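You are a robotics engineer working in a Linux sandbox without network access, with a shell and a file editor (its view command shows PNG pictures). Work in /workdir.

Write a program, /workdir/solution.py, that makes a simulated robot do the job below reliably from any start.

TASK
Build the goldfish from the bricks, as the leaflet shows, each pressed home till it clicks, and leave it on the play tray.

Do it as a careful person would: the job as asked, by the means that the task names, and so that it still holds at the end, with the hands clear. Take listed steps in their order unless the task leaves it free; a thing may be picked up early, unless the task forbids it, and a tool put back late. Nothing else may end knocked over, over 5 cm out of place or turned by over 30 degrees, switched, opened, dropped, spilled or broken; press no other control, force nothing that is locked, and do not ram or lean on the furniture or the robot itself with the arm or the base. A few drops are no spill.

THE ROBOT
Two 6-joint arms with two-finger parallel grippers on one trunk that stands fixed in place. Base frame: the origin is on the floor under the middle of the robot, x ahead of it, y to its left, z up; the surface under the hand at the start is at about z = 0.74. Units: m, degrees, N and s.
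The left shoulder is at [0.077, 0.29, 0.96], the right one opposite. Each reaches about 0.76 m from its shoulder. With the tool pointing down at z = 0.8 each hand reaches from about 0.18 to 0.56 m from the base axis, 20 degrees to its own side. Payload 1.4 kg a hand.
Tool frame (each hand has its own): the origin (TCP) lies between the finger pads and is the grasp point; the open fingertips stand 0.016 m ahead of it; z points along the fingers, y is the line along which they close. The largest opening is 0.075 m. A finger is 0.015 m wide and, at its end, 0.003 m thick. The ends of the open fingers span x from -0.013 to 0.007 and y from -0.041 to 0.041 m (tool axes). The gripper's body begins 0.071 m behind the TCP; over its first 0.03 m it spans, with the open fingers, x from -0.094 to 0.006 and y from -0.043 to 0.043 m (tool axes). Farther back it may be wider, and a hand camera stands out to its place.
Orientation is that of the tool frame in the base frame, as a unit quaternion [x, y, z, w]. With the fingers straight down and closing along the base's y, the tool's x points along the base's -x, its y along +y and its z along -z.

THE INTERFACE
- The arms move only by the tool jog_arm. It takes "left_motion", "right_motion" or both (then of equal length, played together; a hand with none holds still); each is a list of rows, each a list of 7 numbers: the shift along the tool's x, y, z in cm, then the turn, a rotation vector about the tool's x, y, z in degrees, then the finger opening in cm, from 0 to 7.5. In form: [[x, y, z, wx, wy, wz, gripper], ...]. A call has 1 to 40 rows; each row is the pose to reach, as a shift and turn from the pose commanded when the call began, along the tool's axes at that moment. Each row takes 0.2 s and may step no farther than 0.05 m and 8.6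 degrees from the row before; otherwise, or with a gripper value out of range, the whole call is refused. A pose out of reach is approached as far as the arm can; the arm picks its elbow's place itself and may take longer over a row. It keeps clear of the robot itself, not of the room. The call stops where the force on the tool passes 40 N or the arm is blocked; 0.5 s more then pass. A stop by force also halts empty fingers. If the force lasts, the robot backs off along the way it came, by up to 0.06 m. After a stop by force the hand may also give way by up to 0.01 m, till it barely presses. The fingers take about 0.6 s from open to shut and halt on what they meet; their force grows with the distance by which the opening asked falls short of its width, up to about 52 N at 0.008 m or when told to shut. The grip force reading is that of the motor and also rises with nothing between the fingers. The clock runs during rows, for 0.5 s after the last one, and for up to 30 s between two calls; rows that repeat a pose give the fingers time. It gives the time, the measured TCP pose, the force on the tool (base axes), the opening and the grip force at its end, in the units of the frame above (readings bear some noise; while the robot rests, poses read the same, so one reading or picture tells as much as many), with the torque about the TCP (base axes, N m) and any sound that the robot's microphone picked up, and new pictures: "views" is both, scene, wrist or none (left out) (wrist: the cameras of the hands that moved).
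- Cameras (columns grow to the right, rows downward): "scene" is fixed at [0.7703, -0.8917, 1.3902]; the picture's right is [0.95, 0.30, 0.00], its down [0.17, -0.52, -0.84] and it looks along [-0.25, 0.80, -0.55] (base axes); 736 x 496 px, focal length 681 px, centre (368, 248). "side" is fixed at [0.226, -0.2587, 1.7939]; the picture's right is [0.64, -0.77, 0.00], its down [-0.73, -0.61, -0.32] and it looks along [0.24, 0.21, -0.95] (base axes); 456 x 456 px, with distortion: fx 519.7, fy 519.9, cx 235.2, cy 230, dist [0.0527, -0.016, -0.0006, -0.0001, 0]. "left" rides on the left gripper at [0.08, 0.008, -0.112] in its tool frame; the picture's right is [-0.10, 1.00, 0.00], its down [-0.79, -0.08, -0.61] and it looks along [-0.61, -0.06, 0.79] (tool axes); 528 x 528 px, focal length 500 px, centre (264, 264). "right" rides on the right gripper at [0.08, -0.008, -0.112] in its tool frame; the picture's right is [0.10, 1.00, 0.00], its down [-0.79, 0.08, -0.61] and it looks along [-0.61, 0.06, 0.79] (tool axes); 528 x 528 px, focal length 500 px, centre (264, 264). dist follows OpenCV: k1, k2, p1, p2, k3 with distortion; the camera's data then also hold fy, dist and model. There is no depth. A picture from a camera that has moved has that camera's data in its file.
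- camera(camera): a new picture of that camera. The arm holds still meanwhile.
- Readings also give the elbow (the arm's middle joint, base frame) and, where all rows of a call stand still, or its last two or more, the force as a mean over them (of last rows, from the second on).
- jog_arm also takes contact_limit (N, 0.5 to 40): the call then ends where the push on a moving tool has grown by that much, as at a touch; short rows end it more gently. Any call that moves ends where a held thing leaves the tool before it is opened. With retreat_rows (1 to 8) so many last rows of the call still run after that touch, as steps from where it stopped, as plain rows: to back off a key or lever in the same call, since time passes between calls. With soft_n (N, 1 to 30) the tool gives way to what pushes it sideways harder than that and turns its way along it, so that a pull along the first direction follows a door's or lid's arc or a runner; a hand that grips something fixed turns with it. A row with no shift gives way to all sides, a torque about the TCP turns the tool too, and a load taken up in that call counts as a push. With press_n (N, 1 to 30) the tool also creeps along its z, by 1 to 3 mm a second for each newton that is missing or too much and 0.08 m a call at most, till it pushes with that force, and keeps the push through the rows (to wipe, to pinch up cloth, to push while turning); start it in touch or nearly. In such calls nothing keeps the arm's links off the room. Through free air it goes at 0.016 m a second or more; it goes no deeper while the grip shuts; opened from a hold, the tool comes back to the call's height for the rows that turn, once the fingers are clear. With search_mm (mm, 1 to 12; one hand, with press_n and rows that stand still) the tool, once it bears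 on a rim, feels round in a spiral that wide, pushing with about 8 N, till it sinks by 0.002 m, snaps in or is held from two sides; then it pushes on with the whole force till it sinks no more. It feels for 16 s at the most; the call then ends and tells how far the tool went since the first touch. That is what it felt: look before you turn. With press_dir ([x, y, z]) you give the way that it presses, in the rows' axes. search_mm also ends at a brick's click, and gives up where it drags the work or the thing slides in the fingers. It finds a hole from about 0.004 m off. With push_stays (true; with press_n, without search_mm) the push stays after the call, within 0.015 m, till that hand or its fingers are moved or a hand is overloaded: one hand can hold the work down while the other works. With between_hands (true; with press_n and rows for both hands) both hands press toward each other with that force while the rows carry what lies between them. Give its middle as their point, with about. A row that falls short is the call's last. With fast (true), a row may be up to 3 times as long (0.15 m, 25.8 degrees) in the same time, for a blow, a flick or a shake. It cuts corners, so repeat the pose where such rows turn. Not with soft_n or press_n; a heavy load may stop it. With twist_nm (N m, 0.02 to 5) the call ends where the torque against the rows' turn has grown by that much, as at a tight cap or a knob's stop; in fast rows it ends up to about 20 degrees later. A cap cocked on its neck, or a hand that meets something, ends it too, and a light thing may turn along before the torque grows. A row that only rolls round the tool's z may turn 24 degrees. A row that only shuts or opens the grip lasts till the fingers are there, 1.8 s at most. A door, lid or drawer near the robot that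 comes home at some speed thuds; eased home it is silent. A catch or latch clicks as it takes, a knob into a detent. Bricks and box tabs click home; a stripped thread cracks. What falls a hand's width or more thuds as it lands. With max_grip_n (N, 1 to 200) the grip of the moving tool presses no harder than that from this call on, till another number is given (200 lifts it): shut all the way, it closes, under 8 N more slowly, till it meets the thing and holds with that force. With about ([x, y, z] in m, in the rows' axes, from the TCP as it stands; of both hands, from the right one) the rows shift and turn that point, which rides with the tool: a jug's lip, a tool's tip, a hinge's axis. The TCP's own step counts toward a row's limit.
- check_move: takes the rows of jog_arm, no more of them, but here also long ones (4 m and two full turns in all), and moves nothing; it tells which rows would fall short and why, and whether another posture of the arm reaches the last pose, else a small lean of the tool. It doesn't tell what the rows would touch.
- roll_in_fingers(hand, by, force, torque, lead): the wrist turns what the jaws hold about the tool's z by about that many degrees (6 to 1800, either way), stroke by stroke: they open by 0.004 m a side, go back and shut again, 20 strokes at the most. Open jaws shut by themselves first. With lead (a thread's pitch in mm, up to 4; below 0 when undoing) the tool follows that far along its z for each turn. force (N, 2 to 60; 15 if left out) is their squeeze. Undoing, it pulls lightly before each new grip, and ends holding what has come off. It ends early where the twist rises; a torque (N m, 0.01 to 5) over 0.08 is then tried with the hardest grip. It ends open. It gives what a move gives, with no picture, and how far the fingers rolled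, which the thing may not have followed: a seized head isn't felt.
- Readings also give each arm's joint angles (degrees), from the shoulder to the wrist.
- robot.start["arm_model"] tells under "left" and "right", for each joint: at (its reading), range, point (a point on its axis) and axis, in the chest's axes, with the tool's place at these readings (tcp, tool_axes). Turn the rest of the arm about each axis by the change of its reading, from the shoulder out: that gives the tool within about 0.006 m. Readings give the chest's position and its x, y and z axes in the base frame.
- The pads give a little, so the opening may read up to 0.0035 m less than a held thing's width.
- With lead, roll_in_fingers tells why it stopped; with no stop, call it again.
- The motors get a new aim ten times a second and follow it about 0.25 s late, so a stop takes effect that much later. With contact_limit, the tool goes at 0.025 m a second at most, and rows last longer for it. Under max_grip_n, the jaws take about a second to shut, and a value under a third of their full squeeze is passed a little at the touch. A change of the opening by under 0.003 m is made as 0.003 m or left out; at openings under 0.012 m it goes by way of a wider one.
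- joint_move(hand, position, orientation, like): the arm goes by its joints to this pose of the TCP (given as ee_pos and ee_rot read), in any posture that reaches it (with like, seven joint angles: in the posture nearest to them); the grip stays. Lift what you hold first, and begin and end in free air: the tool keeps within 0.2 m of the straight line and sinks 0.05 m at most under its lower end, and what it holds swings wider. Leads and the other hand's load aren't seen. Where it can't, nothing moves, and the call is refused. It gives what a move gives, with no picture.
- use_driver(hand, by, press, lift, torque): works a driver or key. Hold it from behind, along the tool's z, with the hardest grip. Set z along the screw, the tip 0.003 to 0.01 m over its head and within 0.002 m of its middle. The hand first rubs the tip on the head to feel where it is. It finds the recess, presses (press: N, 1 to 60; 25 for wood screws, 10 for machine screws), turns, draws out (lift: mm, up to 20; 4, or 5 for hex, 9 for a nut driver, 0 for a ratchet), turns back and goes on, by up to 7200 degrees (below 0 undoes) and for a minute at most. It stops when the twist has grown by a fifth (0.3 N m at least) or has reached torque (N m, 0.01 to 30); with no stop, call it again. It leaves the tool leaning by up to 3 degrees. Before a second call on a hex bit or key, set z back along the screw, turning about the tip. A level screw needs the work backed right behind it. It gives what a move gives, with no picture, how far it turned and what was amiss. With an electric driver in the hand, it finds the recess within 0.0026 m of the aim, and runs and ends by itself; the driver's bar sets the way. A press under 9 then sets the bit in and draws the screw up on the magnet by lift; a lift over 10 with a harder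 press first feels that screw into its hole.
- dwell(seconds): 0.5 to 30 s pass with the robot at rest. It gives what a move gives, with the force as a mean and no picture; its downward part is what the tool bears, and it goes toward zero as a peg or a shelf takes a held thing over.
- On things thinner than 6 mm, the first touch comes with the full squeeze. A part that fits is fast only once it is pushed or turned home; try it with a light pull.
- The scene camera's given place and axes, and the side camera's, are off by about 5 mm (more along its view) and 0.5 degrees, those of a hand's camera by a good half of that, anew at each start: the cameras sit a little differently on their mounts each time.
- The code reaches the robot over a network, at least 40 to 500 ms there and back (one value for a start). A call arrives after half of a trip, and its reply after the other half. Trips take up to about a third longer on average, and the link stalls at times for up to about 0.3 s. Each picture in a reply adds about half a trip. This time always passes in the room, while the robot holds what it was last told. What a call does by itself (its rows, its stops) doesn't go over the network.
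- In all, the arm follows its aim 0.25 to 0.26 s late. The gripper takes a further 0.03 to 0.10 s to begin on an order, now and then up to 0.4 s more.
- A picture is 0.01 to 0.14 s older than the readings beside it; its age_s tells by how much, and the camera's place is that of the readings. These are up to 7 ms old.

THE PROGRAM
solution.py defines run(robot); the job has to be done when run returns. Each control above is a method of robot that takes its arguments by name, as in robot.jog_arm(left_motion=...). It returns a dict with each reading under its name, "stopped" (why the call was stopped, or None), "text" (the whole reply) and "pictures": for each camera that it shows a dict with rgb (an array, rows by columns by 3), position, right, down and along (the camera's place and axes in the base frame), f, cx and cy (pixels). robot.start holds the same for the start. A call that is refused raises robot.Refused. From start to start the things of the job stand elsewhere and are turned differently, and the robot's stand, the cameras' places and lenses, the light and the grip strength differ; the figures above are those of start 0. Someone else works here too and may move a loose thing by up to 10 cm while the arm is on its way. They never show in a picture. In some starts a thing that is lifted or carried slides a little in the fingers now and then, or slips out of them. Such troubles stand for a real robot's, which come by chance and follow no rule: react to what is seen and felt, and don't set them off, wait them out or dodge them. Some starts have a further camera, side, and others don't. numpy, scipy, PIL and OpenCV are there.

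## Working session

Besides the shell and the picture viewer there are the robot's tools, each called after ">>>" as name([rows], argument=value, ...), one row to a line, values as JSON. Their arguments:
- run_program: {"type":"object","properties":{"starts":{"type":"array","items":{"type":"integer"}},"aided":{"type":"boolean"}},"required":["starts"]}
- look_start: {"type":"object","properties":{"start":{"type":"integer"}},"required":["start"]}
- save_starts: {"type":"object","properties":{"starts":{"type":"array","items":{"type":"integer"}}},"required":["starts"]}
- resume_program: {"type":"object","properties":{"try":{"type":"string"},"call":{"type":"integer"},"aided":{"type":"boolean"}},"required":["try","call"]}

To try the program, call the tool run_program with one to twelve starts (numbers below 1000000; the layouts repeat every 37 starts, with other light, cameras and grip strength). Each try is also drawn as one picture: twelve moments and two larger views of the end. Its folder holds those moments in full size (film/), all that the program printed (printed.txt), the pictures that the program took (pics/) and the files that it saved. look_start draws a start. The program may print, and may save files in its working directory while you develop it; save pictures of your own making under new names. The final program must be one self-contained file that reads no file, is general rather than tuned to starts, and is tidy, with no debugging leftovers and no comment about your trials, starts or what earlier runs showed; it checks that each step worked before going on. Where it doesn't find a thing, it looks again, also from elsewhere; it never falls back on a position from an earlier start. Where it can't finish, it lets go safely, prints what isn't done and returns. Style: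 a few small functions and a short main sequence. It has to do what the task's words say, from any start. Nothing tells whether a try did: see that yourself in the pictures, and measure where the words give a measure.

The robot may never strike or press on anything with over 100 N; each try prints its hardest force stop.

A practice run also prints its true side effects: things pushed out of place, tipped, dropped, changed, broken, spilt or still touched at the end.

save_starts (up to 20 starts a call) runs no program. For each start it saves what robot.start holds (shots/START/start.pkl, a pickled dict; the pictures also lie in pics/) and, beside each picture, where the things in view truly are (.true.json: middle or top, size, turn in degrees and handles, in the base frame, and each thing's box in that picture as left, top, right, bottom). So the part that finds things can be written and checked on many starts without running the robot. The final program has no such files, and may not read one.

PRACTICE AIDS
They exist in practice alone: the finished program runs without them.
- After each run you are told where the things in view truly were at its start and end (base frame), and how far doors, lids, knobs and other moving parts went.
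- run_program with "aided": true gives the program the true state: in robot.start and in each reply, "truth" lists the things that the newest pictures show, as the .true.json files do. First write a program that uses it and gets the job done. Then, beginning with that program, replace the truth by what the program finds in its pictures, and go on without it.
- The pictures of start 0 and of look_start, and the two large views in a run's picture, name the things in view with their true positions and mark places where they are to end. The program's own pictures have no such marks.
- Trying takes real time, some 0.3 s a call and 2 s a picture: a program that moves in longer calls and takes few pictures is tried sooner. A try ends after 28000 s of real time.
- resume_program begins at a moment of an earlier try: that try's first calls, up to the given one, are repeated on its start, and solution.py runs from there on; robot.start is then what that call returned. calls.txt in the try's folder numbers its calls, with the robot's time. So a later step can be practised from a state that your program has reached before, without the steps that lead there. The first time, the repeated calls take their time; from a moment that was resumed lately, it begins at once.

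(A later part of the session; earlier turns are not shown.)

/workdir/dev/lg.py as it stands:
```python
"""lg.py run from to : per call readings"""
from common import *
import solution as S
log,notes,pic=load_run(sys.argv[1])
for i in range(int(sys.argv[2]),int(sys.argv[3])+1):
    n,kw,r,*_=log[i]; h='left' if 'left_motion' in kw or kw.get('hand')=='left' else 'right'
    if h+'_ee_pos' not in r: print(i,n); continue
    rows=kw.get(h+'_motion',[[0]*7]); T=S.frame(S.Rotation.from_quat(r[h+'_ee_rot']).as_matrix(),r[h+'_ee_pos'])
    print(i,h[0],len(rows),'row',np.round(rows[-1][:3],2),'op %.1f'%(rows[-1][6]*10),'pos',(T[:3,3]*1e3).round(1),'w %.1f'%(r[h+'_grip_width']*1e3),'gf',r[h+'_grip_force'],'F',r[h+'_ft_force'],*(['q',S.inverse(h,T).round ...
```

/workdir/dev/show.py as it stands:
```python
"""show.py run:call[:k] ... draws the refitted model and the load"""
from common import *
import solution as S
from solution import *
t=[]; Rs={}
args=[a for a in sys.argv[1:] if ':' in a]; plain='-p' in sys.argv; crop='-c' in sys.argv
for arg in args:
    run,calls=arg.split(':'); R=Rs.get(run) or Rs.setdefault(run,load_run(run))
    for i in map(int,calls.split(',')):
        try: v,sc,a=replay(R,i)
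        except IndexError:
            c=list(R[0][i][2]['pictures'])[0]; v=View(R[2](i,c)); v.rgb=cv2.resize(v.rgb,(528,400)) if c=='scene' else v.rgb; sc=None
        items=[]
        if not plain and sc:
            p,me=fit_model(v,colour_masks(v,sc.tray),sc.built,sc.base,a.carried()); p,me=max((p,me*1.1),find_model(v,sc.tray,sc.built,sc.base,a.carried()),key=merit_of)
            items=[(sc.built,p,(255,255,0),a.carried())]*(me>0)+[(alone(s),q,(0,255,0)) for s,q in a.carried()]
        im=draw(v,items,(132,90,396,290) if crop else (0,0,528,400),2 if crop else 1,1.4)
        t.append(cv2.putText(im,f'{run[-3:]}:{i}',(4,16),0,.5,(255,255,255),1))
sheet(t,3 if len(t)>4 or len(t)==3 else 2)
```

```bash
cd /workdir && cat src/h_seat.py src/z_main.py dev/trace.py
```

```text
# ---------------------------------------------------------------- seating a brick

BLOOM = np.array([0.0003, 0.0003, 0])  # A bright brick seems to lie a little beyond its place.
AIMS = np.array([0, 0, 0, 0.3, -0.3, 0, 0.6, -0.6]) / 1000


class Seating:
    """Brings the held brick onto its studs.

    The arm is exact only across its own plane. So the brick is lined up that way in the air, set on the studs
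    a little short of its seat, and drawn along the plane until it sinks in.
    """

    def __init__(self, scene, arm, step):
        self.scene, self.arm, self.step = scene, arm, step
        self.depths, self.contact, self.clicks, self.engaged = [0.0], [], arm.clicks, False
        self.aim, self.drift, self.urge = 0.0, 0.0, 0
        self.span = norm(step.studs - step.centre, axis=1).max()
        self.over = max(place[2, 3] + shape.height for shape, place in step.near) + 0.018
        self.force = 9 + 2.2 * len(step.studs)

    def tool_at(self, shift):
        return frame(pos=shift) @ self.scene.base @ self.step.place @ inv(self.arm.load.pose)

    def find_seat(self):
        """Hovers over the seat. Rows of studs look alike, so the hand steps aside till an end of the plate shows."""
        arm, scene = self.arm, self.scene
        for aside, lead in ((0, 0.012), (0.035, 0.009), (0.07, 0.006), (-0.04, 0.006), (0.1, 0.005)):
            tool = self.tool_at((self.over + abs(aside)) * UP)
            travel(scene, arm, frame(pos=aside * unit(tool[:3, 0] * (1, 1, 0))) @ tool)
            view = arm.view()
            base, masks = see_model(scene, view, arm.carried()), colour_masks(view, scene.tray)
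            here, *beside = (likeness(view, masks, scene.built, base @ hop, arm.carried()) for hop in HOPS)
            if here > max(beside) + lead and scene.merit > SURE and lean_of(base) < 8:
                scene.base = arm.level(base)
                break
        else:
            raise Trouble("the seat isn't to be made out")
        if leeway(arm.hand, arm.as_read(self.tool_at(0.01 * UP))) < 0.2:
            raise Trouble("the seat is out of reach with this grip")
        if norm((self.tool_at(self.over * UP) - arm.tool())[:3, 3]) > 0.025:
            travel(scene, arm, self.tool_at(self.over * UP))

    def look(self, afresh=False):
        """Finds the brick and its seat. A touch bends the arm, so the plate's pose is kept only from free air."""
        arm, scene, view = self.arm, self.scene, self.arm.view()
        guesses = [arm.tool() @ pose for pose in self.contact]
        base = see_model(scene, view, arm.carried(), guesses)
        moves = [(base - guess)[:3] @ self.step.place[:, 3] @ base[:3, :2] for guess in guesses + [scene.base]]
        if (np.abs(moves) > (0.012, 0.02)).any(1).all():
            raise Trouble("the base plate has moved")
        others = [(shape, base @ place) for shape, place in scene.built[1:]]
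        self.brick = follow_load(arm, view, others)
        self.seat, self.ray = base @ self.step.place, unit((self.brick - view.pose)[:3, 3])
        if afresh:
            # Over the pale tray a brick looks too far off, over the dark plate too near, unless it is black.
            seen = fit(view, alone(self.step.shape), self.brick, HELD, others)[0]
            self.depths = [0.55 * (seen - self.brick)[:3, 3] @ self.ray - 0.0006 * (self.step.shape is EYE)]
        self.measure()
        self.contact = [inv(arm.tool()) @ base] * int(self.gap < STUD_HEIGHT + 0.001)
        scene.base = scene.base if self.contact else base

    def measure(self):
        """The brick against its seat: outward, across, up, the turn, and the gap at its lowest stud."""
        self.depth = np.median(self.depths[-3:])
        self.shift = frame(pos=self.ray * (self.depth - BLOOM * (self.step.shape is not EYE)))
        brick, centre = self.shift @ self.brick, self.step.centre
        self.point, self.turned = apply(brick, centre), yaw_of(inv(self.seat) @ brick)
        self.miss = self.point - apply(self.seat, centre)
        self.out, self.across, self.up = self.arm.axes() @ self.miss
        self.gap = apply(inv(self.seat) @ brick, self.step.studs)[:, 2].min()

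    def feel_depth(self, most=0.0025):
        """Resting on the studs, and not on a plate beside them, the brick's height is known, and so its distance."""
        off, clearances = self.gap - STUD_HEIGHT, self.step.ways @ self.seat[:3, :3].T @ self.miss
        ledge = self.step.shape.height == PLATE and (clearances < 0.0015).any()
        if norm(self.miss[:2]) > 0.0011 and -most < off < (0.001 if ledge else most):
            self.depths += [self.depth - off / self.ray[2]] * (2 if off < 0 else 1)
            self.measure()

    def caught(self):
        return norm(self.miss[:2]) < 0.0015 and self.gap < STUD_HEIGHT - 0.0004

    def come_near(self):
        self.away = self.seat[:3, :3] @ self.step.ways.sum(0)
        self.side = 1 if self.arm.axes()[0] @ self.away > 0 else -1
        shift = 0.003 * self.away + 0.002 * self.side * self.arm.axes()[0]
        heights = [self.over - 0.004] * int(self.up > self.over - 0.012) + [0.011]
        self.arm.move(*[self.tool_at(shift + height * UP) for height in heights], look=True)
        self.look()

    def sound(self):
        """Rests the brick on the studs well off its seat and its neighbours, only to feel its distance."""
        self.come_near()
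        for shift in ((0.003 * self.side - self.out, STUD_HEIGHT - 0.002 - self.up), (0, 0)):
            self.arm.bear(self.point, shift, (0, -5))
            self.look()
            self.feel_depth(0.004)
        self.back_off()

    def line_up(self):
        """In the air, nudges shoulder and wrist joints, each only if what it mainly governs is off."""
        for count in range(9):
            errors = np.array([self.up - 0.009, self.out - 0.0025 * self.side,
                               self.across + self.drift - self.aim, self.turned])
            fine = 0.00022 + 0.00003 * count
            off = np.abs(errors) > (0.0035 if errors[0] < 0 else 0.007, 0.0025 if self.away.any() else 0.006, fine,
                                    np.degrees(fine / (self.span + 1e-6)))
            if not off.any():
                return True
            rates, joints, turns = self.arm.rates(self.point), np.array([1, 3, 4, 5])[off], np.zeros(6)
            turns[joints] = np.linalg.solve(rates[np.ix_(np.array([2, 0, 1, 5])[off], joints)], -errors[off])
            sides = np.where(self.arm.axes() @ self.away @ rates[:3] > 0, 1, -1)
            sides[1] = -1
            self.arm.nudge(turns, sides)
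            self.look()
        return False

    def draw_in(self):
        """Sets the brick on the studs, draws it over its seat and presses where it seems to sink in."""
        self.arm.bear(self.point, (0.0018 * self.side - self.out, STUD_HEIGHT - 0.001 - self.up), (0, -3.5))
        way, pull, passes, before, tried = -self.side, 0.9, 0, np.inf, np.inf
        for _ in range(10):
            self.look()
            self.feel_depth()
            stuck = abs(self.out - before) < max(0.0003, abs(before) / 2)
            close = abs(self.out) < np.interp(pull * stuck, [1.3, 1.8, 2.7], [0.0003, 0.0007, 0.0015])
            if (self.caught() or close and abs(self.across) < 0.001) and abs(self.out - tried) > 0.0002:
                if self.press_home():
                    return True
                tried = self.out
            if way * self.out > 0.0007:
                way, passes = -way, passes + 1
            astray = abs(self.across + self.drift / 2 - self.aim) > 0.0007 + abs(self.drift) / 2
            if astray or self.gap > STUD_HEIGHT + 0.0018 or passes > 1 or pull > 3:
                return False
            before, pull = self.out, pull + 0.45 * stuck
            self.arm.bear(self.point, (way * max(0.0003 - way * self.out, 0.0003), 0), (way * pull, -4))
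        return False

    def press_home(self):
        """Presses, and harder as long as the brick is on its way down; tells whether it is down."""
        for count in range(4):
            self.engaged = True
            self.arm.press(self.seat @ inv(self.shift @ self.brick) @ self.arm.tool(), self.point,
                           min(self.force + self.urge + 4 * count, 2 * self.force, 32))
            self.look()
            clicked = self.arm.clicks > self.clicks and (norm(np.cross(self.miss, self.ray)) < 0.001
                                                         or norm(self.miss[:2]) < 0.0025 and self.up < 0.0015)
            down = clicked or (self.caught() and self.up < 0.0015)
            self.engaged = down or self.gap < STUD_HEIGHT - 0.0009
            if clicked or (down and count) or not self.engaged:
                break
        self.urge += 2
        self.arm.relax()
        return down

    def back_off(self):
        """Lifts the brick off the studs; tells whether it came free."""
        self.arm.move(raised(self.arm.tool(), max(0.014 - self.up, 0.003)), look=True)
        self.look()
        self.engaged &= bool(self.contact)
        return not self.contact

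    def attempt(self):
        """One go at the seat. If it fails, the next allows for how far the brick drifted aside on the studs."""
        self.come_near()
        if self.line_up():
            across, depth = self.across, self.depth
            if self.draw_in():
                return True
            drift = self.across - across - (self.depth - depth) * self.ray @ self.arm.axes()[1]
            self.drift = 0.3 * self.drift + 0.5 * np.clip(drift, -0.001, 0.001)
        puzzled = abs(self.gap - STUD_HEIGHT) > 0.001
        if not self.back_off():
            self.arm.move(self.tool_at(self.up * UP), look=True)
            self.look()
            return self.press_home() or self.caught()
        if puzzled:
            self.sound()
        return False

    def finish(self):
        """Ends with the brick on its studs, as a rule all the way down. One that may stick there isn't pulled up."""
        self.find_seat()
        self.look(afresh=self.arm.width() > 2.5 * STUD_RADIUS)
        try:
            for self.aim in AIMS:
                if self.attempt():
                    return
            raise Trouble(f"the {self.step.shape.name} didn't go onto its studs")
        except Trouble:
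            if not (self.engaged or self.caught()):
                raise


def tamp(job, spot):
    """Presses on a spot with the fingertips, harder each time, till no click is missing; tells whether it could."""
    route, before = tamping_route(job.scene, spot), job.unclicked()
    if route:
        arm, grip = route
        reach_model(job, arm, grip)
        out, _, up = arm.axes() @ (job.scene.base @ grip.pose - arm.tool())[:3, 3]
        arm.bear(apply(arm.tool(), FINGERTIP * UP), (out, up - 0.002), (0, -3))
        tool = arm.tool()
        for force in (7, 14, 22, 30) if spot[0] > TAIL_ROOT else (7, 14):
            if job.excused < job.unclicked() <= before:
                arm.press(tool, apply(tool, FINGERTIP * UP), force)
        arm.relax()
        arm.move(raised(arm.tool(), 0.035), look=True)
    return bool(route)


def check_latest(job):
    """Unless its click was heard, the latest brick counts as built in only while it shows at its seat."""
    scene, view = job.scene, job.arm.view()
    scene.base = see_model(scene, view)
    *others, (shape, seat_pose) = [(shape, scene.base @ place) for shape, place in scene.built[1:]]
    pose, merit = fit(view, alone(shape), seat_pose, HELD, others, reach=8)
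    off = norm(np.cross(apply(pose - seat_pose, shape.middle), unit((pose - view.pose)[:3, 3])))
    if job.unclicked() > job.excused and merit and (merit < 0.42 or off > 0.003):
        scene.built.pop()
        raise Trouble(f"the {shape.name} hasn't stayed on its studs")


def make_fast(job):
    """Presses on the latest bricks while clicks are missing; those that stay away get another try at the end."""
    check_latest(job)
    job.excused, tamped = job.excused if job.left_to_do() else 0, 0
    for spot in (spot for step in reversed(job.done()) for spot in step.pressing_spots):
        if job.unclicked() > job.excused and tamped < 4 and tamp(job, spot):
            tamped += 1
            if tamped == 1:
                check_latest(job)
    job.excused = job.unclicked()


# ---------------------------------------------------------------- the job

PATIENCE, LONGEST = 12, 7200


def fetch(job, step):
    """Picks up the step's brick with a grip that suits its seat, moving it elsewhere first if need be."""
    scene = job.scene
    bricks = [brick for brick in scene.loose if brick.shape is step.shape]
    if not bricks:
        raise Trouble(f"no loose {step.shape.name} is to be seen")
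    brick = min(bricks, key=lambda brick: (not brick.astray(), direct_costs(scene, step, brick.pose).min()))
    for _ in range(4):
        job.spot = brick.pose[:3, 3]
        route = lean_of(brick.pose) < 20 and direct_route(scene, step, brick, brick.pose)
        if route:
            grip = route[1]
            return take(job, brick, route, lambda tool: grip.by_stud or step.suits(tool, grip.width))
        route, stop = (None, None) if brick.astray() else detour(scene, step, brick)
        step.balks += not (route or brick.astray())
        if not route and (brick.astray() or step.balks > 1):
            route = rescue_route(scene, brick) or make_room(job, brick)
        if not route:
            scene.loose = [other for other in scene.loose if norm((other.pose - brick.pose)[:3, 3]) > 0.09]
            raise Trouble(f"the {step.shape.name} can't be fetched from where it seems to lie")
        arm = take(job, brick, route)
        brick = put_down(scene, arm, parking_place(scene, arm) if stop is None else stop)
    raise Trouble(f"the {step.shape.name} can't be brought to its seat")


def lay_out(job):
    if not job.scene.loose:
        survey(job)
    shift_plate(job)


def add_brick(job, step):
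    if step in job.left_to_do():
        if min(seat_costs(arm, step, job.scene.base).min() for arm in job.arms) > 6:
            shift_plate(job)
        arm = fetch(job, step)
        Seating(job.scene, arm, step).finish()
        job.scene.built.append((step.shape, step.place))
        let_go(job.scene, arm)
    make_fast(job)


def free_hand(job):
    """Lifts the hand clear, finds the model anew and sets down what the hand holds."""
    scene, arm = job.scene, job.arm
    if arm.load and arm.width() > 0.004:
        arm.move(raised(arm.tool(), 0.03))
    else:
        let_go(scene, arm)
    try:
        locate_model(job, arm)
    finally:
        if arm.load:
            put_down(scene, arm, parking_place(scene, arm))


def recover(job):
    near = [job.arm.tool()[:3, 3], job.spot]
    free_hand(job)
    if missing(job, 0):
        survey(job, near)
    shift_plate(job)


def persist(job, action, *details):
    """Carries an action out, starting over after each setback; tells whether it worked in the end."""
    for setbacks in range(PATIENCE):
        if job.arm.reply['clock'] > LONGEST:
            break
        try:
            if setbacks and job.ready:
                recover(job)
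            action(job, *details)
            return True
        except (Trouble, job.robot.Refused) as trouble:
            print(f"Setback: {trouble}")
    return False


def withdraw(job):
    """Sets down what is still held and takes the hand away from the work."""
    for _ in range(3):
        with suppress(Trouble, job.robot.Refused):
            if job.arm.load or job.arm.opening == 0:
                free_hand(job)
            return travel(job.scene, job.arm, resting(job.arm.hand), WIDEST, look=False)


def run(robot):
    job = Job(robot)
    going = persist(job, prepare) and persist(job, lay_out)
    while going and job.left_to_do():
        going = persist(job, add_brick, job.next_step())
    if job.scene:
        withdraw(job)
    if job.left_to_do():
        print("Not done; still to be fitted:", ', '.join(shape.name for shape in job.wanted()))
    elif job.unclicked() > 0:
        print(f"All bricks are in place, but {job.unclicked()} of them weren't heard to click.")
    else:
        print("The goldfish is built.")
import sys as _sys, copy as _copy
_G = globals(); _R = {}
def say(*a): print(len(_R['r'].log) - 1, *a, flush=True, file=_R['f'])
def _wrap(owner, name, after=None, before=None):
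    f = owner[name] if isinstance(owner, dict) else getattr(owner, name)
    def g(*a, **k):
        if before: before(*a, **k)
        try: r = f(*a, **k)
        except Trouble as e:
            if not getattr(e, 'told', 0): e.told = 1; say('TROUBLE in', name, e)
            raise
        if after: after(r, *a, **k)
        return r
    if isinstance(owner, dict): owner[name] = g
    else: setattr(owner, name, g)
def xy(p): return None if p is None else np.r_[p[:3, 3] * 1000, yaw_of(p), lean_of(p)].round(1)
def _state(job):
    sc = job.scene; sh = [s for s, _ in LEAFLET]
    if sc is None: return None
    return dict(tray=sc.tray, base=sc.base, built=[(sh.index(s), p) for s, p in sc.built[1:]], loose=[(sh.index(b.shape), b.pose, b.score) for b in sc.loose], hand=job.arm and job.arm.hand, merit=sc.merit,
                arms={a.hand: dict(error=a.error, offset=a.offset.copy(), mount=a.mount, command=a.command, opening=a.opening, clicks=a.clicks, lags=a.lags.copy(), load=a.load and (sh.index(a.load.shape), a.load.pose, a.load.score)) for a in job.arms})
def _note(tag): _R['r'].note(tag, _state(_R['job']))
_wrap(Job, '__init__', lambda r, job, robot: _R.update(job=job))
_wrap(Arm, 'view', lambda r, a: _note('view'))
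_wrap(Arm, 'play', lambda r, a, *x, **k: [say('   ', l) for l in extra(a.reply)[0] if not l.startswith('stops so')])
_wrap(Arm, 'level', lambda r, a, *x: say('level', a.hand, mm(frame(a.error))[3:], a.offset * 1e3, xy(r)))
_wrap(_G, 'fit', lambda r, *a, **k: _R.update(merit=round(r[1], 2), off=round(1000 * norm(np.cross(apply(r[0] - a[2], a[1][0][0].middle), unit((r[0] - a[0].pose)[:3, 3]))), 2)))
_wrap(_G, 'calibrate', lambda r, *a: say('mount', mm(r[0]), round(r[1], 2)))
_wrap(_G, 'find_tray', lambda r, *a: say('tray', xy(r[0]), round(r[1], 2)))
_wrap(_G, 'find_model', lambda r, *a: say('find_model', xy(r[0]), round(r[1], 2)))
_wrap(_G, 'note_bricks', lambda r, job, *a, **k: say('noted', job.arm.hand, len(job.scene.loose), 'of', len(job.left_to_do()), [(b.shape.name, round(float(b.score), 2)) for b in job.scene.loose if b.score < .68]))
_wrap(_G, 'see_brick', lambda r, sc, v, b, pose, wide: say('  see', b.shape.name, mm(inv(pose) @ r), _R['merit']))
_wrap(_G, 'see_model'); _wrap(_G, 'see_load', lambda r, a, *x: say('    load', mm(inv(_R['lp']) @ a.load.pose), round(a.load.score, 2)), lambda a, *x: _R.update(lp=a.load.pose)); _wrap(_G, 'recover', None, lambda j: (_note('recover'), say('RECOVER'))); _wrap(_G, 'fetch'); _wrap(_G, 'travel')
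_wrap(_G, 'straddle', lambda r, sc, a, grip, *x: say('  straddled', mm(inv(grip.pose) @ inv(r) @ a.tool())))
_wrap(_G, 'take', lambda a, job, b, route, *x: say('  held', mm(route[1].pose @ a.load.pose), round(a.load.score, 2), a.width()),
      lambda job, b, route, *x: say(' take', b.shape.name, route[0].hand, 'yaw', round(yaw_of(route[1].pose @ flat(0, 0, 0, 90)) - 90), 'tilt', route[1].tilt, 'tip', route[1].tip * 1000, 'at', xy(route[2])))
_wrap(_G, 'put_down', None, lambda sc, a, pose, *x: say(' put_down', xy(pose)))
_wrap(_G, 'shift_plate', lambda r, job, *a: say('plate', xy(job.scene.base)))
_wrap(_G, 'add_brick', lambda r, job, st: say('DONE', len(job.scene.built) - 1, 'unclicked', job.unclicked(), 'merit', round(job.scene.merit, 2), 'clock', job.arm.reply['clock'], 'real', round(time.time() - _R['r'].t0)),
      lambda job, st: (_note('step'), say('STEP', len(job.scene.built), st.shape.name)))
def _look(r, s, *a, **k):
    say('   ', _sys._getframe(2).f_code.co_name[:7].ljust(7), np.array([s.out * 1e3, s.across * 1e3, s.up * 1e3, s.gap * 1e3, s.turned, lean_of(inv(s.seat) @ s.brick)]), 'd', round(s.depth * 1e3, 2), 'm', round(s.arm.load.score, 2), round(s.scene.merit, 2), 'F', (s.arm.reply.get(s.arm.hand + '_mean force') or s.arm.value('ft_force'))[2])
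_wrap(Seating, 'look', _look)
_wrap(Seating, 'come_near', lambda r, s: say('  attempt aim', round(s.aim * 1e3, 1), round(s.drift * 1e3, 2), 'away', s.arm.axes() @ s.away, 'side', s.side, 'q', s.arm.joints().round()))
_wrap(_G, 'tamp', lambda r, job, spot: r and say(' tamped', (spot[:2] / PITCH + (5, 3)).round(1), round(spot[2] * 1000), r, 'unclicked', job.unclicked()))
_wrap(_G, 'feel_for_stud', lambda r, a: say('  felt', a.width()))
_wrap(_G, 'rescue_route', lambda r, *a: say('  rescue')); _wrap(_G, 'make_room', None, lambda *a: say('MAKE ROOM')); _wrap(_G, 'prepare'); _wrap(_G, 'check_latest', lambda r, job: say('  checked', _R['merit'], _R['off'], job.unclicked())); _wrap(Seating, 'find_seat'); _wrap(_G, 'free_hand')
_wrap(_G, 'note_strays', lambda r, job, v: say('strays', [(b.shape.name, round(float(b.score), 2), xy(b.pose)) for b in job.scene.loose if b.astray() or b.score < .7]))
_run = run
def run(robot):
    robot = _R['r'] = Tap(robot); _R['f'] = open('trace.txt', 'w')
    try: _run(robot)
    except Exception: traceback.print_exc(file=_sys.stdout)
    finally: robot.save(); print('BUILT', _R['job'].scene and len(_R['job'].scene.built) - 1)
```

```bash
cd /workdir && cat dev/ts.sh dev/tr.sh; ls runs/019_start522; ls runs/019_start522/film; sed -n '/STEP 4/,$p' runs/019_start522/trace.txt | cut -c1-190 | head -120
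```

```text
#!/bin/sh
# seating lines only; runs of line_up shortened to the last
/workdir/dev/tr.sh $1 $2 $3 | grep -v ' see \|stops so far\|straddled' | sed 's/ m 0\.[0-9]* 0\.[0-9]*//' | awk '{ if ($2=="line_up") {n++; l=$0} else { if (n) print l, "x" n; n=0; print } }' | cut -c1-105
#!/bin/sh
awk -v a=$2 -v b=$3 '$1+0>=a && $1+0<=b' /workdir/runs/$1/trace.txt | sed 's/  */ /g; s/\[ /[/g' | cut -c1-150
calls.txt
film
film.png
log.pkl
pics
printed.txt
solution.py
trace.txt
00_0s.png
01_30s.png
02_61s.png
03_100s.png
04_127s.png
05_161s.png
06_201s.png
07_257s.png
08_397s.png
09_463s.png
10_555s.png
11_598s.png
81 STEP 4 white 2x4 plate
81  take white 2x4 plate left yaw -180 tilt 16 tip [ 8.   -0.    2.85] at [472.5 261.8 744.   95.3   0. ]
83   see white 2x4 plate [-0.26 -3.02  2.61 -1.88  1.28 -1.4 ] 0.42
84   see white 2x4 plate [ 1.57  1.37 -0.35 -0.47  0.03  0.2 ] 0.4
84   straddled [-1.49  1.25 -0.92  2.33  1.29 -0.58]
86     load [-0.64 -0.64 -0.19  2.25  0.1  -0.57] 0.4
86   held [-0.59  0.02 -1.32 -0.15  1.39 -0.51] 0.4 0.0304
89 level left [ 1.2  -1.69  3.41] [-3.95 -1.56  1.71] [450.9 -11.  744.   92.2   0. ]
90     finish  [-2.16  4.22 26.63 26.52 -0.08  0.28] d -0.61 m 0.4 0.67 F 0.1
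91     come_ne [-4.56  3.2  13.56 13.51  0.33  0.09] d -0.61 m 0.41 0.65 F 0.9
91   attempt aim 0.0 0.0 away [-0.63  0.78  0.  ] side -1 q [-37.  57.  60.  56. -12.  53.]
92     line_up [-4.74  0.62 13.19 12.97  0.14  0.71] d -0.61 m 0.41 0.64 F -0.1
93     line_up [-4.6   0.02 13.06 12.79  0.14  0.89] d -0.61 m 0.41 0.64 F -0.2
94     draw_in [-0.3  -0.23  8.06  7.71  0.35  1.16] d -0.61 m 0.41 0.65 F 4.0
95     back_of [-0.31 -0.23  8.13  7.79  0.3   1.07] d -0.61 m 0.4 0.65 F -0.9
96     come_ne [-0.26 -0.18  8.48  8.27  0.24  0.66] d -0.61 m 0.4 0.64 F 0.0
96   attempt aim 0.0 -0.13 away [-0.62  0.78  0.01] side -1 q [-37.  57.  61.  55. -13.  53.]
97     sound   [-0.23 -0.17  6.13  5.73  0.16  1.28] d -0.61 m 0.4 0.63 F 2.0
98     sound   [-0.23 -0.17  6.11  5.72  0.19  1.27] d -0.61 m 0.4 0.63 F 2.8
99     back_of [-0.33 -0.21  6.39  6.13  0.32  0.84] d -0.61 m 0.4 0.62 F -0.8
100     come_ne [-0.44 -0.25  7.2   7.13  0.43  0.35] d -0.61 m 0.4 0.62 F -2.6
100   attempt aim 0.0 -0.13 away [-0.62  0.79  0.01] side -1 q [-36.  56.  64.  54. -13.  54.]
101     line_up [-0.29 -0.15  7.41  7.26  0.29  0.51] d -0.61 m 0.39 0.62 F -0.1
102     line_up [-0.24 -0.11  7.47  7.31  0.2   0.53] d -0.61 m 0.39 0.62 F 0.1
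103     heard: click
103     load [ 0.23  0.03  0.62 -0.14  1.72  0.07] 0.41
103     draw_in [-0.37 -0.17  5.21  4.69  0.3   1.74] d -0.61 m 0.4 0.61 F 5.0
104     draw_in [-0.33 -0.14  5.19  4.66  0.24  1.77] d -0.61 m 0.4 0.62 F 3.0
105     draw_in [-0.28 -0.13  5.22  4.71  0.17  1.71] d -0.61 m 0.4 0.62 F 2.3
106     heard: pop
106     load [-1.07  0.03  0.93 -0.15  6.89 -0.27] 0.43
106     press_h [ 0.33 -0.63  0.61 -1.62 -0.16  7.96] d -0.61 m 0.42 0.59 F 23.9
107 TROUBLE in look the base plate has moved
110 TROUBLE in check_latest the white 2x4 plate hasn't stayed on its studs
110 RECOVER
113 find_model [441.9  11.  741.9  91.9   2.5] 0.54
113 level left [-0.25 -3.77  3.45] [-3.95 -1.56  3.23] [442.9   4.4 744.   91.9   0. ]
114 noted left 13 of 14 []
114 strays []
115 noted left 13 of 14 []
115 strays [('white 2x4 plate', 0.63, array([382.3, 215.5, 802.6,  78.5,  93.1]))]
116 noted left 14 of 14 [('white 2x4 plate', 0.63)]
116 strays [('white 2x4 plate', 1.01, array([415.4, -18.2, 802.1, -12. , 138.7]))]
116 plate [442.9   4.4 744.   91.9   0. ]
116 STEP 4 white 2x4 plate
116   rescue
116  take white 2x4 plate right yaw -180 tilt -100 tip [-6.33  0.    2.08] at [415.4 -18.2 802.1 -12.  138.7]
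118 TROUBLE in see_brick the white 2x4 plate isn't where it was
118 RECOVER
121 find_model [441.5   9.3 745.1  92.4   0.5] 0.58
121 level right [-2.96  1.53  1.69] [ 3.95  1.56 -2.66] [441.9   8.1 744.   92.4   0. ]
122 noted right 13 of 14 []
122 strays [('white 2x4 plate', 0.69, array([452.8, -10.3, 774. ,  49.5, 150.3]))]
123 noted right 14 of 14 []
123 strays [('white 2x4 plate', 1.13, array([444.9, -11.8, 776.9,  92.4, 173.2]))]
123 plate [441.9   8.1 744.   92.4   0. ]
123 STEP 4 white 2x4 plate
123   rescue
123  take white 2x4 plate right yaw -180 tilt -132 tip [ 0.9  -0.    4.01] at [444.9 -11.8 776.9  92.4 173.2]
124   see white 2x4 plate [-1.99 -1.31 -6.93  1.25  0.16 -0.27] 0.69
125   see white 2x4 plate [ 1.82  1.22  0.68 -0.15  0.37  0.96] 0.48
126   see white 2x4 plate [-2.59 -2.6  -0.35  0.46 -0.91 -1.13] 0.51
127   see white 2x4 plate [-1.07  1.65  0.6  -0.02 -0.55  0.48] 0.52
127   straddled [-0.39  3.31 -0.8  -0.61 -0.82 -0.22]
129     load [-20.74  -7.42  -2.65  -0.05 -13.2    0.82] 0.46
129   held [-20.87  -3.94  -1.29  -0.15 -14.02   1.58] 0.46 0.0304
129  put_down [ 436.9 -130.5  775.8  -35.7   82. ]
130     heard: pop
130 TROUBLE in travel the right arm didn't get where it was sent
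130 RECOVER
133 find_model [450.5   8.1 745.5 173.8   0.7] 0.13
134 find_model [341.9  76.7 805.7  93.8   8.6] 0.18
135 find_model [436.7 -22.8 739.3  87.6   0.2] 0.13
136 find_model [347.4  22.8 831.5  94.8   3.3] 0.17
137 find_model [435.1  17.2 754.6  12.2   0.5] 0.13
138 find_model [332.8 126.  811.8 106.3  11.3] 0.23
139 find_model [450.2   0.7 752.2  18.2   1.4] 0.12
140 find_model [333.5  74.5 781.1  88.9   9. ] 0.17
141 find_model [427.   31.7 736.8  95.7   2. ] 0.13
142 find_model [330.1 136.1 811.  107.3   5.5] 0.23
142  put_down [ 436.9 -130.5  775.8  -35.7   82. ]
143     load [14.44  3.29  8.56 -0.88 16.02  1.82] 0.41
147 TROUBLE in see_brick the white 2x4 plate isn't where it was
147 RECOVER
150 find_model [ 441.2 -108.1  757.7  132.5    4.5] 0.67
150 level right [0.49 4.47 1.73] [ 3.95  1.56 -7.74] [ 429.8 -108.1  744.   132.5    0. ]
151 noted right 13 of 14 []
151 strays [('white 2x4 plate', 1.13, array([ 437.4, -119.1,  780.9,  131.3,  161.9]))]
151 plate [ 429.8 -108.1  744.   132.5    0. ]
151 STEP 4 white 2x4 plate
151   rescue
151  take white 2x4 plate right yaw 0 tilt 132 tip [0.9  0.   4.01] at [ 437.4 -119.1  780.9  131.3  161.9]
152   see white 2x4 plate [-11.81   5.14   6.62  -0.11   1.05   0.78] 0.56
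153   see white 2x4 plate [-6.4   2.12  1.84  2.36  0.51 -0.7 ] 0.49
154   see white 2x4 plate [ 5.   -0.22  0.74  3.07  0.71 -0.03] 0.58
155   see white 2x4 plate [ 1.35 -0.24  1.42  2.83  2.22 -0.47] 0.62
155   straddled [ 0.04 -0.52 -0.97 -2.32 -2.46 -2.  ]
157     load [-0.33 -1.22  0.78  0.91  1.31  1.63] 0.59
157   held [ 1.47 -1.11  1.16  3.99  3.71  1.25] 0.59 0.0304
157  put_down [499.6 -31.3 776.8 -56.5  93.5]
158     heard: pop
158 TROUBLE in travel the right arm didn't get where it was sent
158 RECOVER
161 find_model [ 447.3 -118.6  744.8   48.     1. ] 0.13
162 find_model [ 530.8 -131.6  693.   126.2    4.5] 0.11
163 find_model [ 432.4 -126.8  765.6 -137.5    1.6] 0.13
164 find_model [ 524.3 -153.6  678.   132.3    2.5] 0.1
165 find_model [ 452.3 -113.   756.6 -155.2    1.8] 0.15
166 find_model [ 526.  -157.6  683.8  129.9    2.7] 0.11
167 find_model [524.  -99.3 779.8  65.    8.3] 0.18
168 find_model [ 381.8 -252.7  753.7 -148.1    0.8] 0.48
169 find_model [ 377.8 -234.1  730.6 -148.3    4.8] 0.5
169 level right [-2.53  0.8   1.69] [3.95 1.56 1.92] [ 391.4 -244.9  744.  -148.3    0. ]
169  put_down [437.4 -95.2 776.8 -86.5  93.5]
170     load [  1.72   0.63 -12.42   0.05  19.74  -1.55] 0.52
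174 TROUBLE in see_brick the white 2x4 plate isn't where it was
```

```bash
cd /workdir && sed -n '1,/STEP 4/p' runs/019_start522/trace.txt | cut -c1-190 | head -130; cd dev; python show.py 019_start522:83,86,90,94,95,103,106,107,110
```

```text
0 mount [  77.43    6.85 -111.73  -28.62  -31.44   92.  ] 0.86
2 mount [  77.64    6.71 -112.08  -28.65  -31.4    91.96] 0.87
2 mount [  79.77   -7.08 -112.5   -30.49  -27.83   81.02] 0.84
4 mount [  80.     -6.97 -112.86  -30.49  -27.88   81.05] 0.86
4 tray [512.  -4. 744. -90.   0.] 0.63
4 find_model [445.5 -20.5 759.3 -87.7   0.3] 0.55
5 find_model [447.1  -2.6 734.7 -91.3   4. ] 0.62
5 level left [-0.33 -4.01  3.49] [0.   0.   3.79] [454.3  -4.  744.  -87.7   0. ]
7 find_model [444.   -2.3 742.8 -89.4   3.3] 0.69
7 level right [-2.77  1.75  1.71] [ 0.    0.   -0.73] [446.4  -7.2 744.  -87.7   0. ]
8 noted right 3 of 17 []
9 noted right 7 of 17 []
10 noted right 12 of 17 []
11 noted right 12 of 17 []
12 noted right 17 of 17 []
12 plate [450.3  -5.6 744.   92.3   0. ]
12 STEP 1 green 2x2 round brick
12  take green 2x2 round brick right yaw -30 tilt -5 tip [0.   0.   7.52] at [ 423.3 -146.   744.    92.3    0. ]
13   see green 2x2 round brick [-3.61  4.07 -1.45  1.17  1.37 -0.71] 0.62
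14   see green 2x2 round brick [ 1.57 -0.88 -0.21 -0.16 -0.61 -0.23] 0.6
14   straddled [ 2.36  0.76 -0.1   0.27 -1.21 -0.28]
16     load [ 0.89  0.68 -0.   -0.24  0.05  0.27] 0.59
16   held [ 1.68 -0.98 -0.22  0.63  0.87 -0.19] 0.59 0.0304
18 level right [-2.75  1.15  1.69] [ 3.95  1.56 -0.16] [452.6 -10.5 744.   91.2   0. ]
19     finish  [ 1.93 -2.93 21.1  21.02 -0.31  0.44] d -0.28 m 0.58 0.71 F -0.2
20     come_ne [-4.12 -0.27 10.72 10.65  0.09  0.49] d -0.28 m 0.57 0.71 F -0.2
20   attempt aim 0.0 0.0 away [0. 0. 0.] side -1 q [ 34.  63.  53.  66.   1. -26.]
21     line_up [-4.65 -0.2   9.16  9.05  0.04  0.57] d -0.28 m 0.57 0.71 F -0.8
22     draw_in [-0.37 -0.24  3.12  3.08 -0.2   0.25] d -0.28 m 0.56 0.71 F 5.8
23     heard: click
23     press_h [-0.38 -0.22  0.28  0.27 -0.18  0.08] d -0.28 m 0.57 0.7 F 15.2
26   checked 0.64 0.17 0
26 DONE 1 unclicked 0 merit 0.69 clock 81.7 real 148
26 STEP 2 light blue 2x3 brick
26  take light blue 2x3 brick right yaw -90 tilt 36 tip [ 0.    0.   14.53] at [605.6  16.4 744.   90.1   0. ]
27   see light blue 2x3 brick [-2.87 -4.06  3.48 -0.67 -0.51  0.84] 0.63
28   see light blue 2x3 brick [-0.43  0.9  -0.92  0.31  0.24  0.1 ] 0.6
29   see light blue 2x3 brick [ 2.6   1.72  0.92  0.01 -0.01  0.26] 0.61
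30   see light blue 2x3 brick [ 0.17 -0.7  -0.2  -0.19 -0.17  0.65] 0.6
31   see light blue 2x3 brick [-3.29 -0.92  0.06  0.27  0.09 -0.37] 0.62
32   see light blue 2x3 brick [-0.16 -0.66 -0.1  -0.34 -0.08  0.11] 0.59
33   see light blue 2x3 brick [3.11 2.18 0.28 0.31 0.11 0.36] 0.62
33 TROUBLE in straddle the fingers didn't get round the brick
33 RECOVER
36 find_model [451.8  -3.8 746.1  92.4   0.7] 0.68
36 level right [-2.76  1.81  1.71] [ 3.95  1.56 -1.33] [450.7  -5.1 744.   92.4   0. ]
37 noted right 16 of 16 []
37 plate [450.7  -5.1 744.   92.4   0. ]
37 STEP 2 light blue 2x3 brick
37  take light blue 2x3 brick right yaw -270 tilt 36 tip [ 0.    0.   10.53] at [605.4  16.4 744.  -88.4   0. ]
38   see light blue 2x3 brick [ 4.47  3.1   2.1   0.79 -0.02 -0.04] 0.62
39   see light blue 2x3 brick [-0.17 -0.31 -0.29 -1.08  0.07  0.22] 0.63
40   see light blue 2x3 brick [-0.41 -0.19 -0.06  0.25 -0.11 -0.13] 0.62
41   see light blue 2x3 brick [-0.77 -0.47  0.12 -0.39  0.16  0.18] 0.63
41   straddled [-1.23 -0.39 -0.54  0.05 -0.45  0.06]
43     load [-0.91  0.52  4.51  0.39  0.03 -0.01] 0.64
43   held [ 0.06 -1.31  0.13 -0.44 -0.21  0.09] 0.64 0.0464
43  put_down [ 563.2  -71.1  744.  -117.6    0. ]
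44     load [ 0.01  0.   -0.    0.03 -0.    0.07] 0.66
47   see light blue 2x3 brick [-1.66 -0.49  1.15  0.07 -0.06 -0.2 ] 0.59
47  take light blue 2x3 brick right yaw 0 tilt 16 tip [0.   0.   8.65] at [563.4 -66.9 744.   62.5   0. ]
48   see light blue 2x3 brick [-2.03 -0.25  1.15  0.54  0.33 -0.33] 0.61
49   see light blue 2x3 brick [ 0.14  0.47 -0.44  0.14  0.09  0.15] 0.6
50   see light blue 2x3 brick [ 0.36  0.17  0.15 -0.   -0.02  0.17] 0.6
50   straddled [-1.42  1.2  -1.39  0.67 -0.62 -0.26]
52     load [ 0.53  1.26  0.29 -0.19 -0.01 -0.06] 0.62
52   held [-1.53  0.13 -1.88  0.58  0.7  -0.12] 0.62 0.0308
53 level right [-3.34  1.22  1.69] [ 3.95  1.56 -2.86] [451.1  -6.8 744.   92.5   0. ]
53     finish  [-2.79  1.98 28.44 28.29 -0.18  0.5 ] d -0.16 m 0.62 0.7 F -0.7
54     come_ne [-2.32  3.51 12.59 12.47  0.54  0.42] d -0.16 m 0.61 0.71 F 1.4
54   attempt aim 0.0 0.0 away [0. 0. 0.] side -1 q [ 36.  51.  74.  43.  17. -53.]
55     line_up [-2.5   0.53 13.03 12.89  0.38  0.46] d -0.16 m 0.61 0.7 F -0.4
56     line_up [-2.53 -0.44 13.02 12.81  0.29  0.72] d -0.16 m 0.61 0.7 F -0.1
57     line_up [-2.76  0.9  13.38 13.26  0.33  0.39] d -0.16 m 0.61 0.7 F -0.2
58     line_up [-2.77  0.37 13.37 13.19  0.3   0.58] d -0.16 m 0.61 0.7 F 0.6
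59     line_up [-2.99  0.05 13.35 13.13  0.27  0.69] d -0.16 m 0.61 0.7 F 0.2
60     draw_in [-2.22  0.06  4.34  4.12  0.29  0.78] d -0.16 m 0.61 0.69 F 6.0
61     draw_in [-2.09  0.14  4.3   4.09  0.29  0.69] d -0.08 m 0.61 0.69 F 4.3
62     draw_in [-0.07 -0.14  3.2   2.98  0.17  0.73] d 0.01 m 0.61 0.69 F 2.0
63     heard: click
63     press_h [-0.1  -0.26 -0.14 -0.38  0.14  0.75] d 0.01 m 0.59 0.69 F 22.6
66   checked 0.65 0.03 0
66 DONE 2 unclicked 0 merit 0.69 clock 174.7 real 288
66 STEP 3 green 2x2 round plate
66  take green 2x2 round plate right yaw -90 tilt 2 tip [0.   0.   1.41] at [ 485.1 -148.3  744.  -177.8    0. ]
67   see green 2x2 round plate [ 1.39  3.89 -3.84  0.99  0.01 -0.27] 0.65
68   see green 2x2 round plate [ 0.08  0.34  0.72  0.46  0.42 -0.2 ] 0.62
68   straddled [ 1.02 -0.38  0.15 -0.31 -1.48 -0.04]
70     load [-0.82 -0.72  0.28 -0.45 -0.1   0.44] 0.64
70   held [-0.08 -0.9  -0.09  1.04  0.05  0.31] 0.64 0.0304
71 level right [-2.55  1.29  1.69] [ 3.95  1.56 -1.54] [451.9  -7.3 744.   92.1   0. ]
71     finish  [-2.43 -0.82 18.22 18.14  0.4   0.44] d 0.07 m 0.62 0.67 F -0.3
72     come_ne [-4.75 -0.75  9.9   9.77 -0.02  0.65] d 0.07 m 0.6 0.68 F 1.1
72   attempt aim 0.0 0.0 away [0. 0. 0.] side -1 q [29. 55. 66. 56.  1. 29.]
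73     line_up [-4.92 -0.41 10.79 10.66  0.01  0.72] d 0.07 m 0.59 0.68 F -0.4
74     line_up [-4.92  0.92 11.85 11.74  0.02  0.75] d 0.07 m 0.58 0.68 F -0.4
75     line_up [-5.09  0.01 11.83 11.69  0.    0.76] d 0.07 m 0.58 0.68 F -0.6
76     draw_in [-2.07  0.09  4.38  4.2  -0.01  0.92] d 0.07 m 0.58 0.67 F 5.9
77     draw_in [-0.15  0.11  3.71  3.49  0.22  1.11] d 0.19 m 0.58 0.67 F 1.6
78     heard: click
78     press_h [-0.07  0.06 -0.05 -0.1   0.12  0.26] d 0.19 m 0.58 0.67 F 19.6
81   checked 0.64 0.16 0
81 DONE 3 unclicked 0 merit 0.66 clock 205.8 real 346
81 STEP 4 white 2x4 plate
```

View /workdir/dev/v.png

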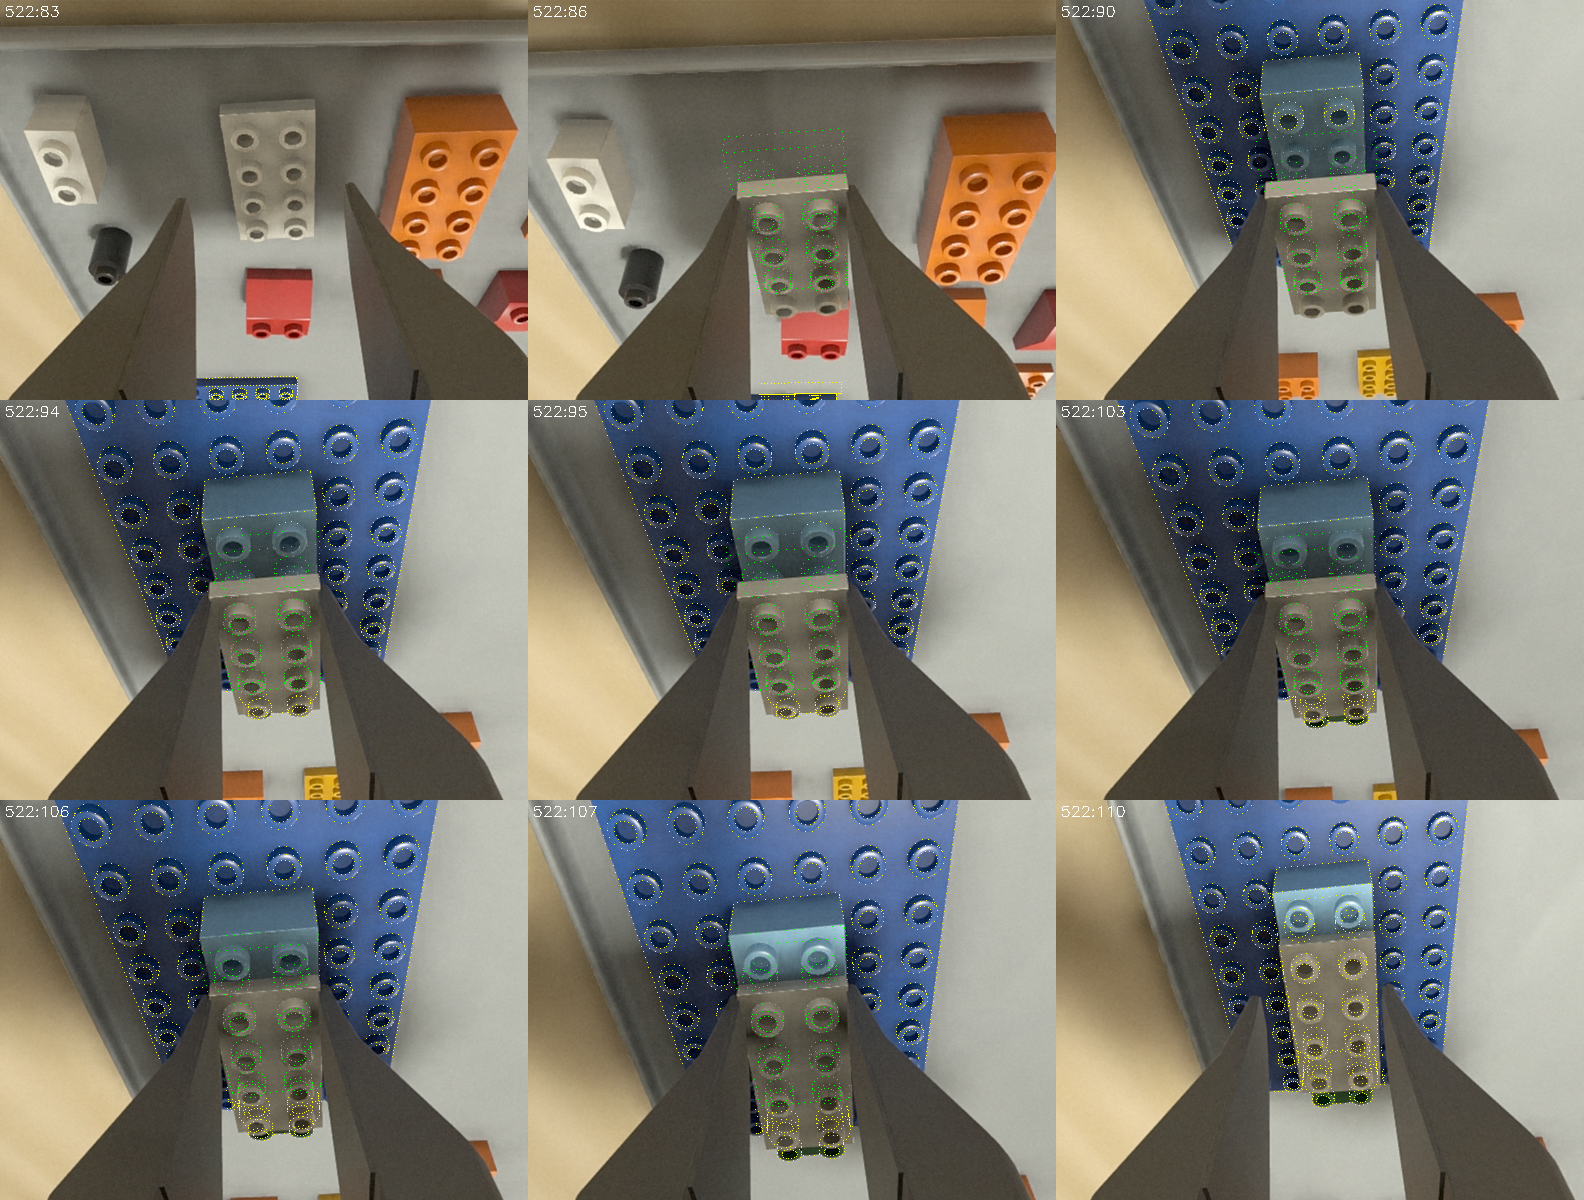

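```bash
cd /workdir/dev && cat e55.py; cat show.py | head -60; cat ../runs/019_start522/printed.txt | head -30; python lg.py 019_start522 81 86 -q
```

```text
from common import *
from solution import *
import solution as S, re
f0=S.fit; M=[]
def f(*a,**k): r=f0(*a,**k); M.append(round(r[1],2)); return r
S.fit=f
for d in sorted(glob.glob('/workdir/runs/'+sys.argv[1]+'*')):
    run=d.split('/')[-1]; L=[l for l in open(d+'/trace.txt') if len(l.split())>1]; R=None
    for k,l in enumerate(L):
        if 'TROUBLE in see_brick' in l:
            j=max(j for j in range(k) if L[j].split()[1] in('take','put_down'))
            if 'take' not in L[j]: continue
            R=R or load_run(run); at=np.array(re.findall(r'at \[(.*)\]',L[j])[0].split(),float); pose=None; out=[]
            for i in range(int(L[j].split()[0])+1,int(l.split()[0])+1):
                try: v,sc,a=replay(R,i)
                except IndexError: continue
                b=min(sc.loose,key=lambda b:norm(b.pose[:3,3]*1000-at[:3])); M.clear()
                try: p=see_brick(sc,v,b,b.pose if pose is None else pose,pose is None); out.append(f'{i} {((p-(b.pose if pose is None else pose))[:3,3]*1000).round(1)} {M}'); pose=p
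                except Trouble: out.append(f'{i} NO {M}'); break
            print(run[-3:],b.shape.name,' | '.join(out))
"""show.py run:call[:k] ... draws the refitted model and the load"""
from common import *
import solution as S
from solution import *
t=[]; Rs={}
args=[a for a in sys.argv[1:] if ':' in a]; plain='-p' in sys.argv; crop='-c' in sys.argv
for arg in args:
    run,calls=arg.split(':'); R=Rs.get(run) or Rs.setdefault(run,load_run(run))
    for i in map(int,calls.split(',')):
        try: v,sc,a=replay(R,i)
        except IndexError:
            c=list(R[0][i][2]['pictures'])[0]; v=View(R[2](i,c)); v.rgb=cv2.resize(v.rgb,(528,400)) if c=='scene' else v.rgb; sc=None
        items=[]
        if not plain and sc:
            p,me=fit_model(v,colour_masks(v,sc.tray),sc.built,sc.base,a.carried()); p,me=max((p,me*1.1),find_model(v,sc.tray,sc.built,sc.base,a.carried()),key=merit_of)
            items=[(sc.built,p,(255,255,0),a.carried())]*(me>0)+[(alone(s),q,(0,255,0)) for s,q in a.carried()]
        im=draw(v,items,(132,90,396,290) if crop else (0,0,528,400),2 if crop else 1,1.4)
        t.append(cv2.putText(im,f'{run[-3:]}:{i}',(4,16),0,.5,(255,255,255),1))
sheet(t,3 if len(t)>4 or len(t)==3 else 2)
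Setback: the fingers didn't get round the brick
Setback: the white 2x4 plate hasn't stayed on its studs
Setback: the white 2x4 plate isn't where it was
Setback: the right arm didn't get where it was sent
Setback: the white 2x4 plate isn't where it was
Setback: the right arm didn't get where it was sent
Setback: the white 2x4 plate isn't where it was
Not done; still to be fitted: white 2x4 plate, orange 2x4 brick, orange 2x3 brick, yellow 2x4 plate, orange 2x4 plate, orange 2x3 plate, orange 2x2 sloped brick, orange 2x2 brick, red 2x2 sloped brick, white 1x2 brick, black 1x1 round brick, black 1x1 round brick, red 2x3 sloped brick, orange 2x2 sloped brick
real time 1220 in calls 941 calls 176 pictures 142 clock 598.4
BUILT 3
81 r 5 row [-0.37  0.31 -4.17] op 35.4 pos [446.6 -59.4 818.4] w 35.2 gf 0.1 F [0.5, 0.0, -0.7] q [28.8 54.  62.3 60.4  1.3 29. ] P
82 r 22 row [ 23.66 -40.91 -17.02] op 35.4 pos [ 205.4 -476.6  962.3] w 35.2 gf 0.0 F [2.7, -1.0, 0.3] q [-52.4  -0.8 109.3  70.4   2.8  -0.8] 
83 l 27 row [ -5.44 -33.53  16.06] op 45.5 pos [476.1 275.8 798.4] w 46.0 gf 0.1 F [-2.7, -0.4, 0.5] q [ -3.   43.7  85.2  53.5 -15.5  84.9] P
84 l 7 row [ 1.54 -0.06  3.84] op 45.5 pos [477.6 276.5 761.7] w 46.0 gf 0.1 F [-1.1, -0.2, 1.4] q [ -2.9  48.3  86.1  48.7 -15.5  86.4] P
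85 l 4 row [-0.14  0.18 -0.71] op 0.0 pos [477.8 277.2 761.8] w 30.4 gf 56.9 F [1.0, 0.4, 1.0] q [ -2.8  48.3  86.   48.7 -15.5  86.5] 
86 l 3 row [-0.92  0.07 -3.56] op 0.0 pos [475.6 277.4 787.5] w 30.4 gf 57.3 F [0.7, 0.3, -1.5] q [ -2.8  45.5  84.7  53.4 -15.5  86.5] P
```

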